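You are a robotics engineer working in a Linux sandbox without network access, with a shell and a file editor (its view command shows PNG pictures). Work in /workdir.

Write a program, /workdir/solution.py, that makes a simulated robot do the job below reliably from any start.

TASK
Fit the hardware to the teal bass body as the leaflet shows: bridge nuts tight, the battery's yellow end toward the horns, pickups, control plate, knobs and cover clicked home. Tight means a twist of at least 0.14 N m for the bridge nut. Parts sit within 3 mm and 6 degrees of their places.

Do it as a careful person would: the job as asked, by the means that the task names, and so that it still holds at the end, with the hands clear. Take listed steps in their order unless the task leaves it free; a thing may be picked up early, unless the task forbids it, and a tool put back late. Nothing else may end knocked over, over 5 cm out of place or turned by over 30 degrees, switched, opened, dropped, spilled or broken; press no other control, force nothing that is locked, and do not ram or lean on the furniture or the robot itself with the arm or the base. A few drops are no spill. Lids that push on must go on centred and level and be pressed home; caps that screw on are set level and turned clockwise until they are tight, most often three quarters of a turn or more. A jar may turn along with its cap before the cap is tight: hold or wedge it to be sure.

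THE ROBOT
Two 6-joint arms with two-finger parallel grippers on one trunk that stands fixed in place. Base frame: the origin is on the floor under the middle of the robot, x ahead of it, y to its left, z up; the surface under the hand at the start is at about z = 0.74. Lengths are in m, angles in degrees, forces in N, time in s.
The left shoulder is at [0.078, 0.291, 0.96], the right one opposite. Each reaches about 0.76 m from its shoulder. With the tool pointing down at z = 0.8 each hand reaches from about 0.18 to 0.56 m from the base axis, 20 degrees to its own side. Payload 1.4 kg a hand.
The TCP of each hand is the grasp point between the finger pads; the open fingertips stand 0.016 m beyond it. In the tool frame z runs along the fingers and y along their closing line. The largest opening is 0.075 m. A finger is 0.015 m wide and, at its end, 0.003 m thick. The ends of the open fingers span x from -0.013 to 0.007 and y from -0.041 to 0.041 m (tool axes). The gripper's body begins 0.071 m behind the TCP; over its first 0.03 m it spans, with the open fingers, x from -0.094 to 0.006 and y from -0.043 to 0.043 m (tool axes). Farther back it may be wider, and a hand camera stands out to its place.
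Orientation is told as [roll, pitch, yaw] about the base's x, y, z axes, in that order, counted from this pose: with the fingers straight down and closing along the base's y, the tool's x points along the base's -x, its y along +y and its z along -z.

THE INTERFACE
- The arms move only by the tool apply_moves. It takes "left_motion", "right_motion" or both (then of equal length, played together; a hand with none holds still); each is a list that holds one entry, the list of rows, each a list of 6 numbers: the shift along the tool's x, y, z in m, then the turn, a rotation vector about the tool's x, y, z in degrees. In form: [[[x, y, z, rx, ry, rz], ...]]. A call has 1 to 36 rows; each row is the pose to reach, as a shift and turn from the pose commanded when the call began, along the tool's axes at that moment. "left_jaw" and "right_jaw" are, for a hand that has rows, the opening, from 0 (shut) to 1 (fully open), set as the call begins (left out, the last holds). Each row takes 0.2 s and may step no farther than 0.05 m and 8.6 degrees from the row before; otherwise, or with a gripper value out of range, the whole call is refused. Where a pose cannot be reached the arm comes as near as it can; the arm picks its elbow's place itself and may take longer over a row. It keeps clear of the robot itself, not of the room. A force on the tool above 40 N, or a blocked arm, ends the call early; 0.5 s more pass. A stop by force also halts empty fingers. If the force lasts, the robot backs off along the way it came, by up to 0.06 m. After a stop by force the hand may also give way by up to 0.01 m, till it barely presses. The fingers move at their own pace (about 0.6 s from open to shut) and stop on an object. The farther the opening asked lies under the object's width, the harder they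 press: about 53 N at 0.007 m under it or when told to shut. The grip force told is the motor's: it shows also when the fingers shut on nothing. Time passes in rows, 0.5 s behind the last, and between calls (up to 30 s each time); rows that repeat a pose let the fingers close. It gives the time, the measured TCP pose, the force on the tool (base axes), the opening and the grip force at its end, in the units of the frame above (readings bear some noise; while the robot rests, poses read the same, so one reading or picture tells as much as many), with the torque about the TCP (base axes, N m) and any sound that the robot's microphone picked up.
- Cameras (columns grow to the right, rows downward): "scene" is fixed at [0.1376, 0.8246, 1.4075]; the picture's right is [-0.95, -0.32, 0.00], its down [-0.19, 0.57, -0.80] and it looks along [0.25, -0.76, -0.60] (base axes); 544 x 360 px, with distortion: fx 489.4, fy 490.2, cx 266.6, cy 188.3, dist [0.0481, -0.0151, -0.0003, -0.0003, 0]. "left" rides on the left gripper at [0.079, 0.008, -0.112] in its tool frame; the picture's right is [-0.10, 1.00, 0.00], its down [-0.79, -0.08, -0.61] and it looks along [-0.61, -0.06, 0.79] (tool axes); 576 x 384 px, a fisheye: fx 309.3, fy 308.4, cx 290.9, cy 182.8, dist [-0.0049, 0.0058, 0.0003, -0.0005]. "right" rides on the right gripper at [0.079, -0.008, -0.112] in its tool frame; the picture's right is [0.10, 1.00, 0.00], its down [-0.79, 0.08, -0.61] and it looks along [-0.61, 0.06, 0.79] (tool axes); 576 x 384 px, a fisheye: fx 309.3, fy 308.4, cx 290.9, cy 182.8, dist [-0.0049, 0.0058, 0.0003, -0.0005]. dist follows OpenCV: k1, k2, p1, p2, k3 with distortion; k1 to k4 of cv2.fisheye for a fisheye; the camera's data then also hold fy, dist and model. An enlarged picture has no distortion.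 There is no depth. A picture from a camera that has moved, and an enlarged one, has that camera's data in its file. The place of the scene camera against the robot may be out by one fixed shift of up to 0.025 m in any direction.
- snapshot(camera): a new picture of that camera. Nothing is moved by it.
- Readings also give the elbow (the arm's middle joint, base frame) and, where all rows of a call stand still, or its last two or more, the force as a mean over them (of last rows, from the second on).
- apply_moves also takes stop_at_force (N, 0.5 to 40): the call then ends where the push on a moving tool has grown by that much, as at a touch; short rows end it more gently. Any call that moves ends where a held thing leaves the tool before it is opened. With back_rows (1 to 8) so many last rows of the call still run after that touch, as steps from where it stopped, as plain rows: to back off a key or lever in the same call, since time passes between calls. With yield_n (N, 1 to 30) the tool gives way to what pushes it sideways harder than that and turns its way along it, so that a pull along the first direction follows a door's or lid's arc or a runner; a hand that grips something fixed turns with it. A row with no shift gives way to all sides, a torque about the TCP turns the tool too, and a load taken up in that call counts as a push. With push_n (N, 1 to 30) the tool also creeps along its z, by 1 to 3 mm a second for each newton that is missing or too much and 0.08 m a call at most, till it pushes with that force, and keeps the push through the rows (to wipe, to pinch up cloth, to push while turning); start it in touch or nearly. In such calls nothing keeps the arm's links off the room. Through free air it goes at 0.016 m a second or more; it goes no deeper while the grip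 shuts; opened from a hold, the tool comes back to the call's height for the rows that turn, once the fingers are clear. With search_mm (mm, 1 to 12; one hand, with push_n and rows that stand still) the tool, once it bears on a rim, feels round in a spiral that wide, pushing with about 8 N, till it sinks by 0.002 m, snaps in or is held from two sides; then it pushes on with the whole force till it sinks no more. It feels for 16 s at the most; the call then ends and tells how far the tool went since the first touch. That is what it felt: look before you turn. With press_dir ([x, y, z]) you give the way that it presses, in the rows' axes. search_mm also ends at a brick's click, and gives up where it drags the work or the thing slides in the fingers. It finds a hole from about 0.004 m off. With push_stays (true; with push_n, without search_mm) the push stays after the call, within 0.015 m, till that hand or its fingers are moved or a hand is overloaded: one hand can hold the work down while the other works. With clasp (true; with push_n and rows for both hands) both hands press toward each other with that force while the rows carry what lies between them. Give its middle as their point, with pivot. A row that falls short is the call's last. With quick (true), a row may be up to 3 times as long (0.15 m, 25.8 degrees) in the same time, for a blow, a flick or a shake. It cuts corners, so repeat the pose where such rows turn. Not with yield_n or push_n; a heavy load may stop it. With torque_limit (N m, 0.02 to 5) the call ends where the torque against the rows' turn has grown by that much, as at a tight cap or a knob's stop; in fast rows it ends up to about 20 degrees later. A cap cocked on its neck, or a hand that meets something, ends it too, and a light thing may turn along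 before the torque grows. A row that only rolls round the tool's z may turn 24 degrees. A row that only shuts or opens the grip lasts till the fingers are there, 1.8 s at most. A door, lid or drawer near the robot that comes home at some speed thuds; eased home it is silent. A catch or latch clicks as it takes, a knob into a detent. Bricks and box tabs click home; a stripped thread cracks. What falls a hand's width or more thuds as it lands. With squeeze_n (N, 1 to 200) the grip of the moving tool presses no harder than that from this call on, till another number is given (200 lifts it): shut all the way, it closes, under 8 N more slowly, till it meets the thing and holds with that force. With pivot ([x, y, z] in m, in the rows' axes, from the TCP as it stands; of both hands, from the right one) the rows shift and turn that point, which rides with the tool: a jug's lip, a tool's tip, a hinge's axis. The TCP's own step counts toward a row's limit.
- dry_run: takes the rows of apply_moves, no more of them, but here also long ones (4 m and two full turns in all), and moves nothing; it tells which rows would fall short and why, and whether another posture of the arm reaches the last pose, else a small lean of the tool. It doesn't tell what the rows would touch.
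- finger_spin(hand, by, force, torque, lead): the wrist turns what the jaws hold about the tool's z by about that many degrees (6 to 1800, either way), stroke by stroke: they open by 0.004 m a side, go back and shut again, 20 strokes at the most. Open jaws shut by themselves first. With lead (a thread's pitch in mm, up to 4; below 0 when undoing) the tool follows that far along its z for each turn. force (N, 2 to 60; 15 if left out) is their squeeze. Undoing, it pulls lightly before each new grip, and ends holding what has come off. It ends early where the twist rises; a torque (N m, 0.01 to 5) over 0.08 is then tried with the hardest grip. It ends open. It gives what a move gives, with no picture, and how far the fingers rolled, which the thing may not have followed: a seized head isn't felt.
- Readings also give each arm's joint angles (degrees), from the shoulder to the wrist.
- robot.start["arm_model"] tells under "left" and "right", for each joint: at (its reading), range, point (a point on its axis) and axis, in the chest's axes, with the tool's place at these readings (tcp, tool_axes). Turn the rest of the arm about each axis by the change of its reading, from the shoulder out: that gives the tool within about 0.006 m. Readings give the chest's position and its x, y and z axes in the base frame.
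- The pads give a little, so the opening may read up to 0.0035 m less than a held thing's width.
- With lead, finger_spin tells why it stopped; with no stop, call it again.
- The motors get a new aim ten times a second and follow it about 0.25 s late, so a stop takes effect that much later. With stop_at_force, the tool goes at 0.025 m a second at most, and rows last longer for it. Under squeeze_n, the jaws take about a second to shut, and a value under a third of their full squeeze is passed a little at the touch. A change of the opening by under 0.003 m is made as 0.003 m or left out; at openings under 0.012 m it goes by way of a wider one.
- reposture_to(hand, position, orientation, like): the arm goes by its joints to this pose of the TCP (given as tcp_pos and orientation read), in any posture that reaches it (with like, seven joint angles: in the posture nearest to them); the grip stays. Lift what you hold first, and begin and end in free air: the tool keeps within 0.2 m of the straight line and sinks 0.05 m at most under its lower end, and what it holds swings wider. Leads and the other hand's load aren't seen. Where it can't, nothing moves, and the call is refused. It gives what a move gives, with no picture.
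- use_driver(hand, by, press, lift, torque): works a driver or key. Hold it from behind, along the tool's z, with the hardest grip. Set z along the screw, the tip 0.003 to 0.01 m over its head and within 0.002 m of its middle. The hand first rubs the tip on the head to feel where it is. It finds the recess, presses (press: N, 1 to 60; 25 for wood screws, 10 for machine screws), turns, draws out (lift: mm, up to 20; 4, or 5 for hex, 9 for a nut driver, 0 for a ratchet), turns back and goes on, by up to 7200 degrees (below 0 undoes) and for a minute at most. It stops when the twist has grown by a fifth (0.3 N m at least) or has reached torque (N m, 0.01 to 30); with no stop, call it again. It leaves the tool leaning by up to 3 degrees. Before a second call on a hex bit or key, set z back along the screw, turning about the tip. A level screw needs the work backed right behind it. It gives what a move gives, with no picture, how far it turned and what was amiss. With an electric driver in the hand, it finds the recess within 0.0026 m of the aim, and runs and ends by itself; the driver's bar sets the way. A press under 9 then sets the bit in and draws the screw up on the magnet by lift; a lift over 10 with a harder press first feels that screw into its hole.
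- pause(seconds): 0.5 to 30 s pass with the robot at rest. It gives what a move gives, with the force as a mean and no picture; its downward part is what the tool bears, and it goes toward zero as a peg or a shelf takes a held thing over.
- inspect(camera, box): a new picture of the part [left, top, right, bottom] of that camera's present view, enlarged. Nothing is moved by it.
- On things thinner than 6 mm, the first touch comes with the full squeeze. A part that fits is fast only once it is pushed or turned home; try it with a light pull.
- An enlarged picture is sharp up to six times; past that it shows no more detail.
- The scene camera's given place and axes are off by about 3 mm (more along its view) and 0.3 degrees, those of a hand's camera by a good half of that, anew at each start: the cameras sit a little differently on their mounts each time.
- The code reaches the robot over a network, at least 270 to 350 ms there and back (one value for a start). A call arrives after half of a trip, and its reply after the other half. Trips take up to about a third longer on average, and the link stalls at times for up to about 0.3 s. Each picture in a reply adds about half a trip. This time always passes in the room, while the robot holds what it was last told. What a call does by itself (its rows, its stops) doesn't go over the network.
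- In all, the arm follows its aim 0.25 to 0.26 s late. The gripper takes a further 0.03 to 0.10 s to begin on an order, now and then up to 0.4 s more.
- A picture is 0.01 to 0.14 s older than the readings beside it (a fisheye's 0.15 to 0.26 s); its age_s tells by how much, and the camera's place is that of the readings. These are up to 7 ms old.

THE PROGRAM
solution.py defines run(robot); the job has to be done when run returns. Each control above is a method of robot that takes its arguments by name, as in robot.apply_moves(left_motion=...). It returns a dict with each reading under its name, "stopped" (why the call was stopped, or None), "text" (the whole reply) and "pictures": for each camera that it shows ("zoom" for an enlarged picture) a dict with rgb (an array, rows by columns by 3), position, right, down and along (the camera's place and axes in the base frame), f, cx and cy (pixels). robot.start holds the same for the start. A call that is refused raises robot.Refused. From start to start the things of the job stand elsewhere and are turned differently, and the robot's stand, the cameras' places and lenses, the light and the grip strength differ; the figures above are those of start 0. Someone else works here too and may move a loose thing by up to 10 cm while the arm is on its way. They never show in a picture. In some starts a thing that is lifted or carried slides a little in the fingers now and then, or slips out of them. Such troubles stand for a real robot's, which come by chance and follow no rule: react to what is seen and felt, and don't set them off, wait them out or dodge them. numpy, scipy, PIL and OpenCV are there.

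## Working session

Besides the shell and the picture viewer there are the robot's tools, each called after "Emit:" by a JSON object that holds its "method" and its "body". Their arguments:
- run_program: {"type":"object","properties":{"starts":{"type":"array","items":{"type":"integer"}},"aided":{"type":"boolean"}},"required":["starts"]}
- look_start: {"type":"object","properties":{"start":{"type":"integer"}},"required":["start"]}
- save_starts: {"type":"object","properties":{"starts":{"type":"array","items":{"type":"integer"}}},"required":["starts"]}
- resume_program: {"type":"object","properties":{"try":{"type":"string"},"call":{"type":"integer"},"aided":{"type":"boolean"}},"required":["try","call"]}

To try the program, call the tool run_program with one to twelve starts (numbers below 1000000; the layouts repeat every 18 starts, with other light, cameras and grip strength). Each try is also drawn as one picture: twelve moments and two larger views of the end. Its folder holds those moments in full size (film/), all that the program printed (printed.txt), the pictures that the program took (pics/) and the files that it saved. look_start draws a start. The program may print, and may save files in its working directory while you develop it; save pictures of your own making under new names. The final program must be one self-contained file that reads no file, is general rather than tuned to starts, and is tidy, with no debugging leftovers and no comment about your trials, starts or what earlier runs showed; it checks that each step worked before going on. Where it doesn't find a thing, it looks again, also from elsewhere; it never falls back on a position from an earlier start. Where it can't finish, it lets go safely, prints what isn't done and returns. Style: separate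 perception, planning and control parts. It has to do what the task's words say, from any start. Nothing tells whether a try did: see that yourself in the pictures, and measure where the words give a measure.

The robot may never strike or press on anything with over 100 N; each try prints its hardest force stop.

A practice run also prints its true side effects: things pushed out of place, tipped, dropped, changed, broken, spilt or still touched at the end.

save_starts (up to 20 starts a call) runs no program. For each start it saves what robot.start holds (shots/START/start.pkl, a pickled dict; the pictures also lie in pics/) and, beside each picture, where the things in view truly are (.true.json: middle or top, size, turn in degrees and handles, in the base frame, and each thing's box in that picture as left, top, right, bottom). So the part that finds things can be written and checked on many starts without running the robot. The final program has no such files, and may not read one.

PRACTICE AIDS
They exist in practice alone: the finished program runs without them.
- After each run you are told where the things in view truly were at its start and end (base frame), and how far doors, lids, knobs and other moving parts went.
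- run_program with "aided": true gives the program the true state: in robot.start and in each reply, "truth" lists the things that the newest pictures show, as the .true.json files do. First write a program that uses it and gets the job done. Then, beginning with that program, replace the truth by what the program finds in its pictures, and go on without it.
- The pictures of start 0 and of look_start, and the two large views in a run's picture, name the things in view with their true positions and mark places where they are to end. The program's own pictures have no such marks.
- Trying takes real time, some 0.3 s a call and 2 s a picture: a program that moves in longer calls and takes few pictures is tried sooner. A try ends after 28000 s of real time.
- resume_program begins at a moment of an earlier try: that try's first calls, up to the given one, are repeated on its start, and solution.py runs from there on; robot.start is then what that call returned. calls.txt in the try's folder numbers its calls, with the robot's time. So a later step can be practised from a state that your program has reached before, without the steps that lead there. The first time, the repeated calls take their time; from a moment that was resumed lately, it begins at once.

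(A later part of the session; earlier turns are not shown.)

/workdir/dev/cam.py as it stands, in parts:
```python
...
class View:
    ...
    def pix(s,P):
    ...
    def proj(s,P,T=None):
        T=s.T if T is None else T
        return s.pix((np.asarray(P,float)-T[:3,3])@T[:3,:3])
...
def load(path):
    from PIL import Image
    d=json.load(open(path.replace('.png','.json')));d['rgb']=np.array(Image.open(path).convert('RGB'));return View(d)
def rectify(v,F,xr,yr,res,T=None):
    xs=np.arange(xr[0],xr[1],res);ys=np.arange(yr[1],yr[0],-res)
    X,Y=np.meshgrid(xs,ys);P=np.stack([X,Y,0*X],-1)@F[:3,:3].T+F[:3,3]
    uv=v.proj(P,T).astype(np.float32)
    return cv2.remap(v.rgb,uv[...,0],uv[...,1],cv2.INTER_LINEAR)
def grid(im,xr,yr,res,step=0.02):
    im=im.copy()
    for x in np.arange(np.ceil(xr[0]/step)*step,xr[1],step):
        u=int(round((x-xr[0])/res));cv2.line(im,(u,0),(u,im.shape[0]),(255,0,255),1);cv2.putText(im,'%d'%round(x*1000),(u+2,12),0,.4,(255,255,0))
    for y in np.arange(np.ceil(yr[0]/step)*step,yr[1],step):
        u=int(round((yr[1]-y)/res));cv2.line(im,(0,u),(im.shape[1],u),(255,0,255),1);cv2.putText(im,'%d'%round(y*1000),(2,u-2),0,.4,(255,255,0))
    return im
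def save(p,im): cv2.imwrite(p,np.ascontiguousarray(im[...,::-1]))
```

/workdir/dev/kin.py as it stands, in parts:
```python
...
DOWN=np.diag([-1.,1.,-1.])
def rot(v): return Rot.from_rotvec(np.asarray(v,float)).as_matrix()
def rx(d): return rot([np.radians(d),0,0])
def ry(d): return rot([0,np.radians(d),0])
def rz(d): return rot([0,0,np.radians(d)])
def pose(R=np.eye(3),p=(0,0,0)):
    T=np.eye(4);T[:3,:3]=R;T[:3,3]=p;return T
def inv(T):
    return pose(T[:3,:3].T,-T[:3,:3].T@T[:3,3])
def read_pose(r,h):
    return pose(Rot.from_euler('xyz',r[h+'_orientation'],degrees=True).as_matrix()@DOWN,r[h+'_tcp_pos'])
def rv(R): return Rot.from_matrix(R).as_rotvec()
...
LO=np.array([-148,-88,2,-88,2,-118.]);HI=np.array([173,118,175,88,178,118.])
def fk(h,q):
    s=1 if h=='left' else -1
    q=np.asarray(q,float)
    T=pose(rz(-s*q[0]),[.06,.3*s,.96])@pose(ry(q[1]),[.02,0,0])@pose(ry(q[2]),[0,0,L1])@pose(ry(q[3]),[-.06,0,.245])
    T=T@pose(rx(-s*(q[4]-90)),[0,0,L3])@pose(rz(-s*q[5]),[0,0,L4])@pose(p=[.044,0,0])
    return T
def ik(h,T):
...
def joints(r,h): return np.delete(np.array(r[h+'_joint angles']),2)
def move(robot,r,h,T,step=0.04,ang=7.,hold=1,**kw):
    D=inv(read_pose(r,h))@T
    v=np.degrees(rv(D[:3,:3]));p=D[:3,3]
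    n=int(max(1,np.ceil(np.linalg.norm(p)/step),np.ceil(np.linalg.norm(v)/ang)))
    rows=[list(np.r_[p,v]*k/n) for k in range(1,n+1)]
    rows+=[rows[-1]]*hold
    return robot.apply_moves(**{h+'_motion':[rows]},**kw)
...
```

View /tmp/a.png

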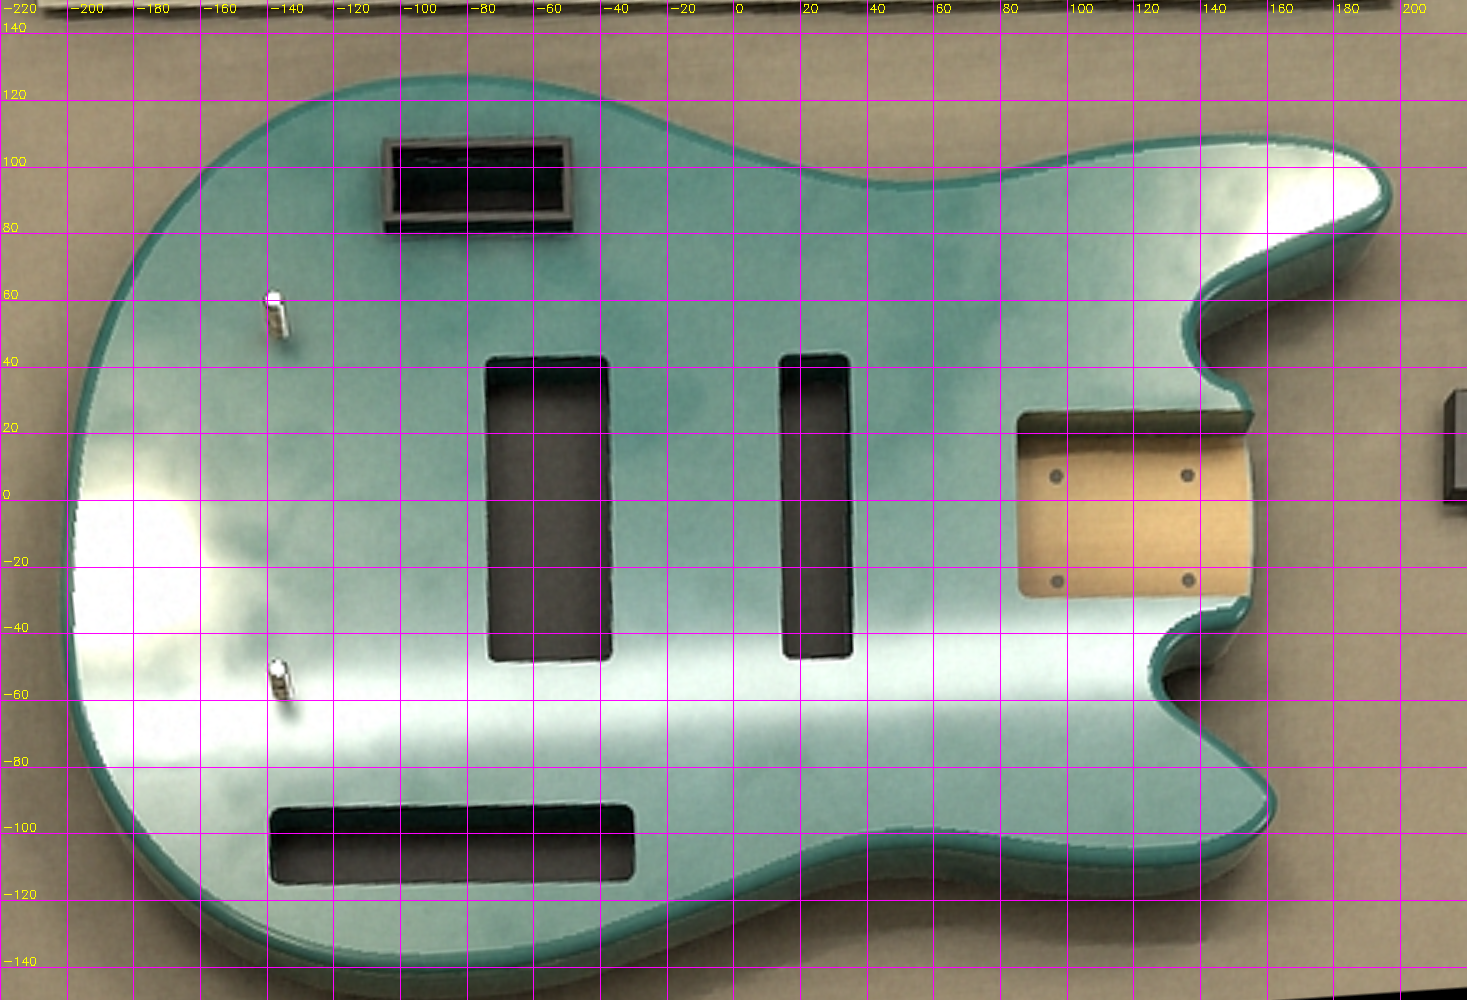

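```bash
cd /workdir/dev; cat > edge.py <<'E'
import numpy as np, cv2
from cam import *
def rrect(cx,cy,lx,ly,r,n=None,step=.002):
    """closed CCW outline samples + tangents; counts fixed by n=(nx,ny,nc)"""
    a,b=lx/2-r,ly/2-r
    nx,ny,nc=n or (max(1,int(2*a/step)),max(1,int(2*b/step)),int(r*1.57/step+.5))
    P=[];T=[]
    for k,(ea,eb,m) in enumerate([(a,b,ny),(b,a,nx)]*2):
        R=rz(90*k)[:2,:2]
        t=(np.arange(m)+.5)/m*2-1
        P.append(np.c_[np.full(m,ea+r),t*eb]@R.T);T.append(np.tile([0,1.],(m,1))@R.T)
        t=(np.arange(nc)+.5)/max(nc,1)*np.pi/2
        P.append(np.c_[ea+r*np.cos(t),eb+r*np.sin(t)]@R.T);T.append(np.c_[-np.sin(t),np.cos(t)]@R.T)
    return np.vstack(P)+[cx,cy],np.vstack(T)
def circ(cx,cy,r,n=12):
    t=np.arange(n)/n*2*np.pi
    return np.c_[cx+r*np.cos(t),cy+r*np.sin(t)],np.c_[-np.sin(t),np.cos(t)]
def lift(PT,z):
    P,T=PT;return np.c_[P,np.full(len(P),z)],np.c_[T,np.zeros(len(P))]
def profiles(img,uv,n,L,along=(-1.5,0,1.5)):
    s=np.arange(-L-1,L+2,dtype=float);t=np.c_[-n[:,1],n[:,0]]
    out=0
    for a in along:
        q=(uv[:,None]+a*t[:,None]+s[None,:,None]*n[:,None]).astype(np.float32)
        out=out+cv2.remap(img,q[...,0],q[...,1],cv2.INTER_LINEAR,borderMode=cv2.BORDER_REPLICATE)
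    return out/len(along)
def peaks(g,L,prefer):
    s=np.arange(-L,L+1)
    ismax=np.zeros_like(g,bool);ismax[:,1:-1]=(g[:,1:-1]>=g[:,:-2])&(g[:,1:-1]>g[:,2:])
    sc=np.where(ismax,g*np.exp(-.5*(s/prefer)**2),0)
    k=np.clip(sc.argmax(1),1,2*L-1);i=np.arange(len(g))
    a,b,c=g[i,k-1],g[i,k],g[i,k+1]
    return s[k]+np.clip(.5*(a-c)/np.minimum(a-2*b+c,-1e-6),-.5,.5),np.where(sc.max(1)>0,b,0)
def draw(v,uv,col=(255,0,255),im=None,scale=2):
    if im is None: im=cv2.resize(v.rgb,None,fx=scale,fy=scale,interpolation=cv2.INTER_CUBIC)
    for p in uv:
        if abs(p).max()<5000: cv2.circle(im,(int(((p[0]+.5)*scale-.5)*16),int(((p[1]+.5)*scale-.5)*16)),12,col,-1,cv2.LINE_AA,4)
    return im
E
cat > ba1.py <<'E'
import pickle
from edge import *
from scipy.optimize import least_squares
log=pickle.load(open('/workdir/runs/006_start0/log.pkl','rb'))
BODY=pose(rz(-90),[.443,.026,.792])
names='wx ww wl wr sx sw sl sr cx cy cl cw cr nx nw'.split()
p0=np.array([-55.5,37,91,3,25,21,91,3,-84,-100,110,23,4,86,56])/1000
def model(p):
    d=dict(zip(names,p))
    L=[rrect(d['wx'],0,d['ww'],d['wl'],d['wr'],(10,28,2)),rrect(d['sx'],0,d['sw'],d['sl'],d['sr'],(6,28,2)),rrect(d['cx'],d['cy'],d['cl'],d['cw'],d['cr'],(32,6,2))]
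    return lift((np.vstack([l[0] for l in L]),np.vstack([l[1] for l in L])),0)
def gripmask(h):
    m=np.median([e['pics'][0]['rgb'].max(2) for e in log if e['h']==h],0)<75
    m=cv2.morphologyEx(m.astype(np.uint8),cv2.MORPH_OPEN,np.ones((3,3)));m[300:]=1;m[:120]=0
    return cv2.dilate(m,np.ones((9,9)))
M={h:gripmask(h) for h in('left','right')}
def measure(v,fv,T,P,Tn,L,h):
    uv=v.proj(P,T);t=v.proj(P+1e-4*Tn,T)-uv;t/=np.linalg.norm(t,axis=1,keepdims=True);n=np.c_[-t[:,1],t[:,0]]
    fu=np.clip(fv.proj(P,T),0,[575,383]).astype(int)
    ok=(uv>3).all(1)&(uv<[v.w-4,v.h-4]).all(1)&(M[h][fu[:,1],fu[:,0]]==0)
    pr=profiles(v.rgb[...,1].astype(np.float32),uv,n,L)
    g=(pr[:,2:]-pr[:,:-2])/2
    s,st=peaks(g,L,L)
    ok&=st>4
    return ok,uv+s[:,None]*n,n
def delta(x): return pose(rot(x[:3]),x[3:])
views=[]
P,Tn=model(p0)
for e in log:
    fv,zv=View(e['pics'][0]),View(e['pics'][1])
    T=inv(BODY)@fv.T
    # coarse
    xr,yr,res=(-.2,.12),(-.17,.11),.001
    im=rectify(fv,np.eye(4),xr,yr,res,T)[...,1]
    class G:pass
    fm=View(dict(e['pics'][0],rgb=(1-M[e['h']])*255));valid=rectify(fm,np.eye(4),xr,yr,res,T)>250
    sig=np.where(valid,np.where(im<65,1.,-1.),0).astype(np.float32)
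    best=None
    for a in np.arange(-10,10.1,1):
        tm=np.zeros((200,240),np.float32)
        for lo,hi in((0,84),(84,160),(160,244)):
            q=P[lo:hi]@rz(a).T;q=np.c_[(q[:,0]+.16)/res,(.07-q[:,1])/res].astype(np.int32)
            cv2.polylines(tm,[q],True,-1,12);cv2.fillPoly(tm,[q],1)
        r=cv2.matchTemplate(sig,tm,cv2.TM_CCORR);_,m,_,loc=cv2.minMaxLoc(r)
        if best is None or m>best[0]: best=(m,a,loc)
    m,a,loc=best
    T=inv(pose(rz(a),[(loc[0]-40)*res,-(loc[1]-40)*res,0]))@T
    for L in (12,8,6,4,3):
        ok,q,n=measure(fv,fv,T,P,Tn,L,e['h'])
        f=lambda x:np.r_[((fv.proj(P[ok],T@delta(x))-q[ok])*n[ok]).sum(1),x*30]
        T=T@delta(least_squares(f,np.zeros(6),loss='soft_l1',x_scale=1e-3).x)
    views.append([e,fv,zv,T])
p=p0.copy()
for it in range(4):
    P,Tn=model(p);obs=[]
    for e,fv,zv,T in views: obs.append([measure(v,fv,T,P,Tn,L,e['h']) for v,L in((fv,3),(zv,5))])
    def f(x):
        pp=p+x[:len(p)];P,_=model(pp);out=[[1e5*(pp[0]-p0[0]),1e5*(pp[4]-pp[0]-.080)],x[:len(p)]*10]
        for i,(e,fv,zv,T) in enumerate(views):
            Ti=T@delta(x[len(p)+6*i:][:6])
            for v,(ok,q,n) in zip((fv,zv),obs[i]): out.append(((v.proj(P[ok],Ti)-q[ok])*n[ok]).sum(1))
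        return np.concatenate(out)
    s=least_squares(f,np.zeros(len(p)+6*len(views)),loss='cauchy',f_scale=.4,x_scale=1e-3,max_nfev=8)
    for i,w in enumerate(views): w[3]=w[3]@delta(s.x[len(p)+6*i:][:6])
    p=p+s.x[:len(p)];print(it,np.median(abs(s.fun)),len(s.fun),dict(zip(names,(p*1000).round(2).tolist())))
out=[]
for (e,fv,zv,T),o in zip(views,obs):
    A=read_pose(e['r'],e['h']);W=BODY@T;B=W@inv(inv(A)@fv.T)
    print(e['h'][0],joints(e['r'],e['h']),((B[:3,3]-A[:3,3])*1000).round(1),np.degrees(rv(B[:3,:3]@A[:3,:3].T)).round(2),o[0][0].sum(),o[1][0].sum())
    out.append((e,T))
pickle.dump(out,open('/tmp/ba1.pkl','wb'))
E
time python3 ba1.py
```

```text
0 0.23554988514285874 7784 {'wx': -55.5, 'ww': 37.29, 'wl': 91.29, 'wr': 3.38, 'sx': 24.8, 'sw': 21.23, 'sl': 91.35, 'sr': 3.39, 'cx': -85.14, 'cy': -100.1, 'cl': 109.36, 'cw': 23.22, 'cr': 4.56, 'nx': 86.0, 'nw': 56.0}
1 0.19307059086431713 7829 {'wx': -55.5, 'ww': 37.29, 'wl': 91.29, 'wr': 3.39, 'sx': 24.79, 'sw': 21.23, 'sl': 91.35, 'sr': 3.36, 'cx': -85.2, 'cy': -100.09, 'cl': 109.34, 'cw': 23.24, 'cr': 4.4, 'nx': 86.0, 'nw': 56.0}
2 0.16263830772510712 7828 {'wx': -55.5, 'ww': 36.45, 'wl': 89.31, 'wr': 3.31, 'sx': 22.9, 'sw': 20.74, 'sl': 89.23, 'sr': 3.27, 'cx': -84.8, 'cy': -97.9, 'cl': 106.87, 'cw': 22.74, 'cr': 4.22, 'nx': 86.0, 'nw': 56.0}
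3 0.15431393011537653 7834 {'wx': -55.5, 'ww': 37.21, 'wl': 91.16, 'wr': 3.38, 'sx': 24.52, 'sw': 21.17, 'sl': 91.06, 'sr': 3.33, 'cx': -85.42, 'cy': -99.94, 'cl': 109.09, 'cw': 23.21, 'cr': 4.29, 'nx': 86.0, 'nw': 56.0}
l [25.2 49.2 45.7 85.  89.9 25.4] [-1.8 -3.   0.1] [ 0.48 -2.42  0.69] 155 155
l [28.4 53.5 38.5 87.8 89.9 28.4] [-1.  -1.5 -0.1] [ 0.36 -2.45  0.93] 153 153
l [25.3 38.1 81.3 60.7 90.1 25.1] [-2.1 -2.  -0.2] [ 0.46 -2.64  0.81] 188 194
l [19.8 49.5 61.  69.4 90.  19.8] [-2.3 -2.1  0.2] [ 0.65 -2.67  0.83] 154 78
l [26.8 71.  20.7 87.9 90.  26.9] [-1.7 -1.  -0.3] [ 0.62 -2.77  1.02] 122 122
l [30.6 70.5 21.6 86.6 89.9 22.1] [-1.6 -1.7 -0.7] [ 0.35 -2.38  0.98] 139 148
l [ 32.7  42.9  63.9  73.   90.  -57.4] [-4.  -2.2  1.3] [ 0.17 -2.53  0.9 ] 236 222
l [ 38.7  54.8  42.4  82.7  90.  -51.3] [-5.  -4.2  1.1] [-0.14 -2.46  0.7 ] 183 193
l [ 33.7  58.4  42.7  87.6  95.4 -35. ] [-3.4 -5.1 -0.6] [-0.03 -2.93  0.55] 218 223
l [25.7 38.5 76.1 65.7 89.7 75.9] [-1.5 -1.   0.5] [ 0.72 -2.39  0.79] 220 226
l [ 32.4  19.5 106.9  27.7 105.6  28.9] [-3.8 -1.6  4.7] [-0.42 -2.31  1.2 ] 160 136
l [ 34.8  55.5  48.3  87.5 113.7  37.2] [-0.8 -3.4 -1.1] [-0.42 -3.25  0.66] 154 107
l [16.1 34.7 87.9 48.4 61.  18.3] [-3.6 -0.4  0. ] [ 1.17 -1.83  0.79] 177 189
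l [23.5 56.7 46.4 87.6 82.1 22.7] [-0.3 -0.9 -2.6] [ 0.68 -2.9   0.7 ] 173 206
r [28.9 52.6 38.8 87.8 89.2 28.7] [-2.3  2.3  0.2] [-0.36 -1.97  0.56] 190 100
r [31.1 55.2 36.  87.4 89.5 31.1] [-3.1  2.3 -0.7] [-0.27 -2.19  0.36] 201 129
r [30.7 56.2 48.9 74.8 90.2 30.9] [-4.2  3.5 -1.1] [-0.06 -2.13  0.67] 175 81
r [ 36.9  65.8  26.9  87.3  90.2 -11.6] [-2.7  2.7 -0.3] [-0.25 -1.99  0.45] 185 126
r [ 38.8  66.5  25.4  87.5  90.  -14.7] [-2.5  3.1 -0.5] [-0.06 -2.11  0.45] 190 157
r [41.3 33.7 83.8 42.6 88.8 -3.6] [-3.5  2.4  1.5] [-0.32 -2.27  0.09] 200 193
r [30.9 47.1 61.4 71.6 89.8 60.9] [-4.2  3.  -1.2] [-0.17 -2.38  0.71] 133 88
r [23.6 38.1 82.4 46.7 62.7 26.8] [-4.5  2.  -1. ] [-0.78 -2.28  0.25] 183 174
r [35.6 60.3 36.1 88.4 98.3 35.4] [-2.4  3.1 -1. ] [ 0.15 -2.17  0.55] 184 80
r [35.  60.1 37.9 87.8 96.3 34.9] [-3.6  4.4 -1.4] [ 0.07 -2.26  0.82] 186 78
real	0m18.921s
user	0m24.601s
sys	0m0.456s
```

```bash
cd /workdir/dev; cat > ba2.py <<'E'
import pickle
from edge import *
from scipy.optimize import least_squares
D=pickle.load(open('/tmp/ba1.pkl','rb'))
BODY=pose(rz(-90),[.443,.026,.792])
def delta(x): return pose(rot(x[:3]),x[3:])
def lever(q):
    a2=np.radians(q[1]);a3=a2+np.radians(q[2])-BEND;a4=np.radians(q[1]+q[2]+q[3])
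    r2,r3,r4=L1*np.sin(a2),L2*np.sin(a3),.12*np.sin(a4)
    t4=r4*1.;t3=t4+r3*1.9;t2=t3+r2*3.2
    return np.array([0,t2,t3,t4,0,0])
def res(x,sag=True):
    out=[]
    B=BODY@pose(rz(x[0]),x[1:4]*1e-3)
    for e,T in D:
        h=e['h'];o=x[4:22] if h=='left' else x[22:40]
        A=read_pose(e['r'],h);q=ik(h,A);C=inv(A)@View(e['pics'][0]).T
        q2=q+o[:6]+o[12:18]*lever(q)*sag
        F=fk(h,q2)@C@pose(rot(np.radians(o[6:9])),o[9:12]*1e-3)@inv(C)
        M=B@T@inv(C)
        out.append(np.r_[(M[:3,3]-F[:3,3])*1e3,np.degrees(rv(M[:3,:3]@F[:3,:3].T))*3])
    return np.array(out)
sig=np.r_[1,2,2,3,np.tile(np.r_[[2]*6,[.3]*3,[2]*3,[1]*6],2)]
for sag in(False,True):
    s=least_squares(lambda x:np.r_[res(x,sag).ravel()/.5,x/sig],np.zeros(40))
    r=res(s.x,sag);r[:,3:]/=3
    np.set_printoptions(suppress=True,precision=2,linewidth=150)
    print(r.std(0));print(s.x[:4]);print(s.x[4:].reshape(2,-1))
print(r)
E
python3 ba2.py
```

```text
[0.59 0.78 0.41 0.17 0.15 0.12]
[-0.18  2.3   9.85 -1.24]
[[ 0.48 -0.08  0.47 -2.36  1.46  1.12 -0.14  0.06  0.05 -0.44  1.56 -0.43  0.   -0.    0.    0.   -0.    0.  ]
 [ 0.13 -0.24  0.6  -2.19  1.57 -0.26  0.2   0.16  0.11 -0.07 -0.6  -1.12  0.    0.    0.    0.    0.    0.  ]]
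[0.55 0.75 0.35 0.17 0.14 0.12]
[-0.23  2.36  9.18  0.09]
[[ 0.53 -0.63 -0.08 -2.16  1.46  1.12 -0.13  0.07  0.05 -0.41  1.44 -0.2   0.    0.32  1.15  2.28  0.   -0.  ]
 [ 0.19 -0.94  0.49 -2.05  1.58 -0.17  0.19  0.15  0.12 -0.2  -0.6  -1.1   0.    0.43  0.4   0.42  0.    0.  ]]
[[-0.37 -1.19  0.42 -0.04  0.13 -0.16]
 [ 0.45  0.84  0.17 -0.03  0.11  0.07]
 [-0.43 -0.46 -0.02 -0.03 -0.04 -0.04]
 [-0.74 -1.    0.46 -0.09 -0.18 -0.03]
 [-0.38  1.51  0.06  0.15 -0.25  0.16]
 [ 0.08  1.46 -0.48  0.07  0.15  0.09]
 [ 0.21  0.62 -0.27  0.19 -0.01  0.05]
 [-0.65 -0.24 -0.2   0.12  0.04 -0.15]
 [ 0.02 -1.32 -0.4  -0.06 -0.16 -0.05]
 [-0.09 -0.7   0.32  0.15  0.09 -0.05]
 [ 0.07  0.2  -0.19  0.04  0.17 -0.16]
 [ 0.83  0.29 -0.38 -0.4  -0.15  0.26]
 [-0.7  -0.43  0.5   0.3   0.04 -0.2 ]
 [ 1.29  0.48 -0.06 -0.12 -0.38  0.14]
 [ 0.77 -0.38  1.01 -0.04  0.18  0.02]
 [ 0.03 -0.65  0.11 -0.02 -0.03 -0.17]
 [-0.88  0.7  -0.11  0.2   0.01  0.11]
 [-0.15 -0.18 -0.06 -0.01  0.12 -0.11]
 [-0.    0.03 -0.4   0.12  0.01 -0.09]
 [ 0.25  0.02 -0.15 -0.37 -0.11  0.01]
 [-0.72 -0.31 -0.32 -0.03 -0.09  0.14]
 [ 0.09  0.1   0.36 -0.3  -0.06 -0.06]
 [ 0.79 -0.35 -0.11  0.21 -0.02 -0.11]
 [-0.35  1.1  -0.27  0.15 -0.11  0.13]]
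```

```bash
cd /workdir/dev; cat > ba3.py <<'E'
import pickle
from edge import *
from scipy.optimize import least_squares
from scipy.interpolate import CubicSpline
D=pickle.load(open('/tmp/ba1.pkl','rb'))
log=[e for e,T in D]
def gripmask(h):
    m=np.median([e['pics'][0]['rgb'].max(2) for e in log if e['h']==h],0)<75
    m=cv2.morphologyEx(m.astype(np.uint8),cv2.MORPH_OPEN,np.ones((3,3)));m[300:]=1;m[:120]=0
    return cv2.dilate(m,np.ones((9,9)))
M={h:gripmask(h) for h in('left','right')}
xr,yr,res=(-.22,.22),(-.155,.15),.0003
for z,name in((-.002,'a'),):
    acc=[]
    for e,T in D:
        fv=View(e['pics'][0]);F=pose(p=[0,0,z])
        im=rectify(fv,F,xr,yr,res*2,T).astype(np.float32)
        ok=rectify(View(dict(e['pics'][0],rgb=(1-M[e['h']])*255)),F,xr,yr,res*2,T)>250
        im[~ok]=np.nan;acc.append(im)
    im=np.nan_to_num(np.nanmedian(acc,0)).astype(np.uint8)
    save(f'/tmp/{name}.png',grid(cv2.resize(im,None,fx=2,fy=2),xr,yr,res))
E
python3 ba3.py 2>/dev/null
```

```text
(no output)
```

View /tmp/a.png

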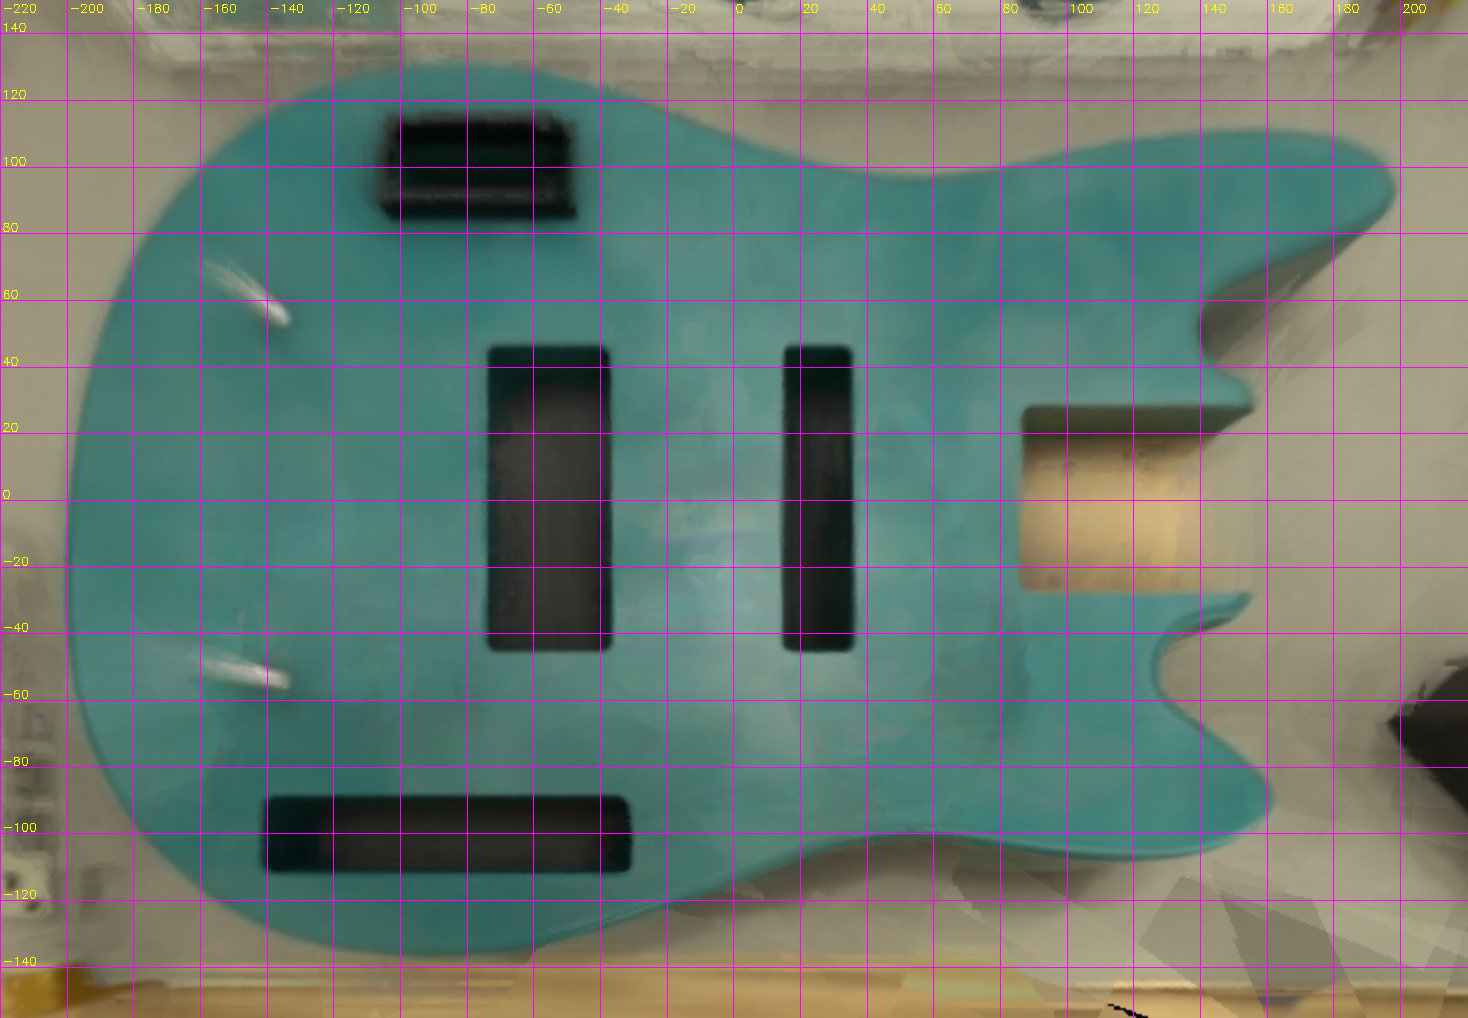

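```bash
cd /workdir; cat > solution.py <<'E'
import numpy as np, os, sys, time, pickle
sys.path.insert(0,'/workdir/dev')
from kin import *
from cam import View
OFF={'left':np.array([.4,0,.5,-2.3,1.4,.5]),'right':np.array([.2,0,.5,-2.2,1.5,0])}
def run(robot):
    r=robot.start; log=[]
    things={(t['name'],tuple(t['centre'])):t for t in r['truth']}
    C={h:inv(read_pose(r,h))@View(r['pictures'][h]).T for h in OFF}
    V={h:View(r['pictures'][h]) for h in OFF}
    def ok(h,T):
        q=ik(h,T)
        return q is not None and (q-OFF[h]>LO+3).all() and (q-OFF[h]<HI-3).all() and q[2]>28
    def go(h,T):
        nonlocal r
        T=fk(h,ik(h,T)-OFF[h])
        r=move(robot,r,h,T,hold=2)
    def shot(h,boxes,tag,snap=False):
        pics=[robot.snapshot(camera=h)['pictures'][h]] if snap else []
        for b in boxes: pics.append(robot.inspect(camera=h,box=[int(v) for v in b])['pictures']['zoom'])
        log.append(dict(h=h,tag=tag,r={k:v for k,v in r.items() if k!='pictures'},pics=pics))
    body=[t for t in things.values() if t['name']=='bass body'][0]
    for h,s in(('left',1),('right',-1)):
        o='right' if s>0 else 'left'
        go(o,pose(DOWN,[.28,-s*.42,.97]))
        c=np.array(body['centre'])+[0,.06,0]
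        for dp,R in (([0,.04*s,.11],np.eye(3)),([-.02,.06*s,.11],rz(-70*s)),([-.02,.03*s,.1],ry(-25)),([-.02,.0,.1],rx(-25*s)),([-.03,0,.1],rz(40*s)),([0.06,.03*s,.07],ry(-20))):
            T=pose(R@DOWN,c+dp)
            if ok(h,T): go(h,T);shot(h,[[150,0,430,280]],'body',True)
        seen=set()
        for t in things.values():
            p=np.array(t['centre'])
            key=(t['name'],round(t['tilt']/30))
            if t['name']=='bass body' or (p[1]>body['centre'][1])!=(s>0) or key in seen: continue
            seen.add(key)
            az=np.degrees(np.arctan2(p[1]-.3*s,p[0]-.06))
            for yaw,tilts in ((0,(10,0,-10,-20,-30)),(75,(-5,-15,-25,-35)),(-75,(-5,-15,-25,-35))):
                for tilt in tilts:
                    R=rz(az)@ry(tilt)@rz(yaw)@DOWN
                    T=pose(R,p-R@[.035,0,.075])
                    if ok(h,T):
                        go(h,T)
                        pc=(inv(T@C[h])@np.r_[p,1])[:3];uv=V[h].pix(pc);half=max(48,309*(np.linalg.norm(t['size'])/2+.008)/np.linalg.norm(pc))
                        uv=np.clip(uv,half,[576-half,384-half])
                        shot(h,[np.r_[uv-half,uv+half]],t);break
    pickle.dump(log,open('log.pkl','wb'))
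E
sed -i "s/things={(t\['name'\]/things={(t['name']/" solution.py
```

```text
(no output)
```

Emit:
{"method": "run_program", "body": {"starts": [0,7], "aided": true}}

```text
start 0: the program ran to its end; ended at 189 s after 92 calls; force stops 0; side effects: none; picture: runs/007_start0/film.png
truly, at the start (base frame, m): bass body middle [0.443, 0.026, 0.782], turned -90.0 degrees; bass bridge middle [0.378, 0.298, 0.757], turned -90.0 degrees; string saddle middle [0.463, 0.39, 0.762], turned 31.0 degrees; string saddle middle [0.289, 0.266, 0.762], turned 104.0 degrees; string saddle middle [0.574, 0.384, 0.762], turned -132.0 degrees; string saddle middle [0.637, 0.317, 0.762], turned -106.0 degrees; bass battery middle [0.643, -0.226, 0.765], turned 145.0 degrees; wide pickup middle [0.364, -0.251, 0.768], turned 136.0 degrees; slim pickup middle [0.335, -0.354, 0.763], turned 113.0 degrees; bridge nut middle [0.377, 0.382, 0.759], turned -147.0 degrees; bridge nut middle [0.619, 0.441, 0.752], turned -2.0 degrees; control plate middle [0.466, -0.309, 0.766], turned 81.0 degrees; dome knob middle [0.529, -0.265, 0.761], turned 176.0 degrees; dome knob middle [0.602, -0.272, 0.761], turned 150.0 degrees; dome knob middle [0.256, -0.255, 0.749], turned -121.0 degrees; battery cover middle [0.582, -0.349, 0.758], turned -141.0 degrees
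truly, at the end (base frame, m): bass body middle [0.443, 0.026, 0.782], turned -90.0 degrees; bass bridge middle [0.378, 0.298, 0.757], turned -90.0 degrees; string saddle middle [0.463, 0.39, 0.762], turned 31.0 degrees; string saddle middle [0.289, 0.266, 0.762], turned 104.0 degrees; string saddle middle [0.574, 0.384, 0.762], turned -132.0 degrees; string saddle middle [0.637, 0.317, 0.762], turned -106.0 degrees; bass battery middle [0.643, -0.226, 0.765], turned 145.0 degrees; wide pickup middle [0.364, -0.251, 0.768], turned 136.0 degrees; slim pickup middle [0.335, -0.354, 0.763], turned 113.0 degrees; bridge nut middle [0.377, 0.382, 0.759], turned -147.0 degrees; bridge nut middle [0.619, 0.441, 0.752], turned -2.0 degrees; control plate middle [0.466, -0.309, 0.766], turned 81.0 degrees; dome knob middle [0.529, -0.265, 0.761], turned 176.0 degrees; dome knob middle [0.602, -0.272, 0.761], turned 150.0 degrees; dome knob middle [0.256, -0.255, 0.749], turned -121.0 degrees; battery cover middle [0.582, -0.349, 0.758], turned -141.0 degrees

start 7: the program ran to its end; ended at 201 s after 104 calls; force stops 0; side effects: bass hardware leaflet is still touched; picture: runs/007_start7/film.png
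truly, at the start (base frame, m): bass body middle [0.343, -0.024, 0.782], turned -90.0 degrees; bass bridge middle [0.389, 0.278, 0.757], turned -6.0 degrees; string saddle middle [0.168, 0.158, 0.747], turned 90.0 degrees; string saddle middle [0.535, 0.273, 0.762], turned -147.0 degrees; string saddle middle [0.224, 0.387, 0.748], turned 48.0 degrees; string saddle middle [0.443, 0.245, 0.762], turned -90.0 degrees; bass battery middle [0.495, -0.303, 0.765], turned 43.0 degrees; wide pickup middle [0.263, -0.29, 0.768], turned -90.0 degrees; slim pickup middle [0.291, -0.366, 0.762], turned -24.0 degrees; bridge nut middle [0.444, 0.375, 0.751], turned -172.0 degrees; bridge nut middle [0.492, 0.301, 0.759], turned 168.0 degrees; control plate middle [0.36, -0.33, 0.77], turned -90.0 degrees; dome knob middle [0.548, -0.281, 0.761], turned 51.0 degrees; dome knob middle [0.561, -0.372, 0.761], turned 74.0 degrees; dome knob middle [0.402, -0.4, 0.761], turned -123.0 degrees; battery cover middle [0.502, -0.417, 0.758], turned 123.0 degrees
truly, at the end (base frame, m): bass body middle [0.343, -0.024, 0.782], turned -90.0 degrees; bass bridge middle [0.389, 0.278, 0.757], turned -6.0 degrees; string saddle middle [0.168, 0.158, 0.747], turned 90.0 degrees; string saddle middle [0.535, 0.273, 0.762], turned -147.0 degrees; string saddle middle [0.224, 0.387, 0.748], turned 48.0 degrees; string saddle middle [0.443, 0.245, 0.762], turned -90.0 degrees; bass battery middle [0.495, -0.303, 0.765], turned 43.0 degrees; wide pickup middle [0.263, -0.29, 0.768], turned -90.0 degrees; slim pickup middle [0.291, -0.366, 0.762], turned -24.0 degrees; bridge nut middle [0.444, 0.375, 0.751], turned -172.0 degrees; bridge nut middle [0.492, 0.301, 0.759], turned 168.0 degrees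; control plate middle [0.36, -0.33, 0.77], turned -90.0 degrees; dome knob middle [0.548, -0.281, 0.761], turned 51.0 degrees; dome knob middle [0.561, -0.372, 0.762], turned 74.0 degrees; dome knob middle [0.402, -0.4, 0.761], turned -123.0 degrees; battery cover middle [0.502, -0.417, 0.758], turned 123.0 degrees
```

```bash
cd /workdir/dev; python3 - <<'E'
import pickle
from cam import *
for s in (0,7):
    log=pickle.load(open(f'../runs/007_start{s}/log.pkl','rb'))
    ims=[]
    for i,e in enumerate(log):
        if e['tag']!='body':
            im=cv2.resize(e['pics'][0]['rgb'],(288,288),interpolation=cv2.INTER_AREA);cv2.putText(im,f"{i} {e['tag']['name']} {e['tag']['tilt']}",(2,14),0,.5,(255,0,255));ims.append(im)
    while len(ims)%6: ims.append(ims[0]*0)
    save(f'/tmp/p{s}.png',np.vstack([np.hstack(ims[i:i+6]) for i in range(0,len(ims),6)]))
E
```

```text
(no output)
```

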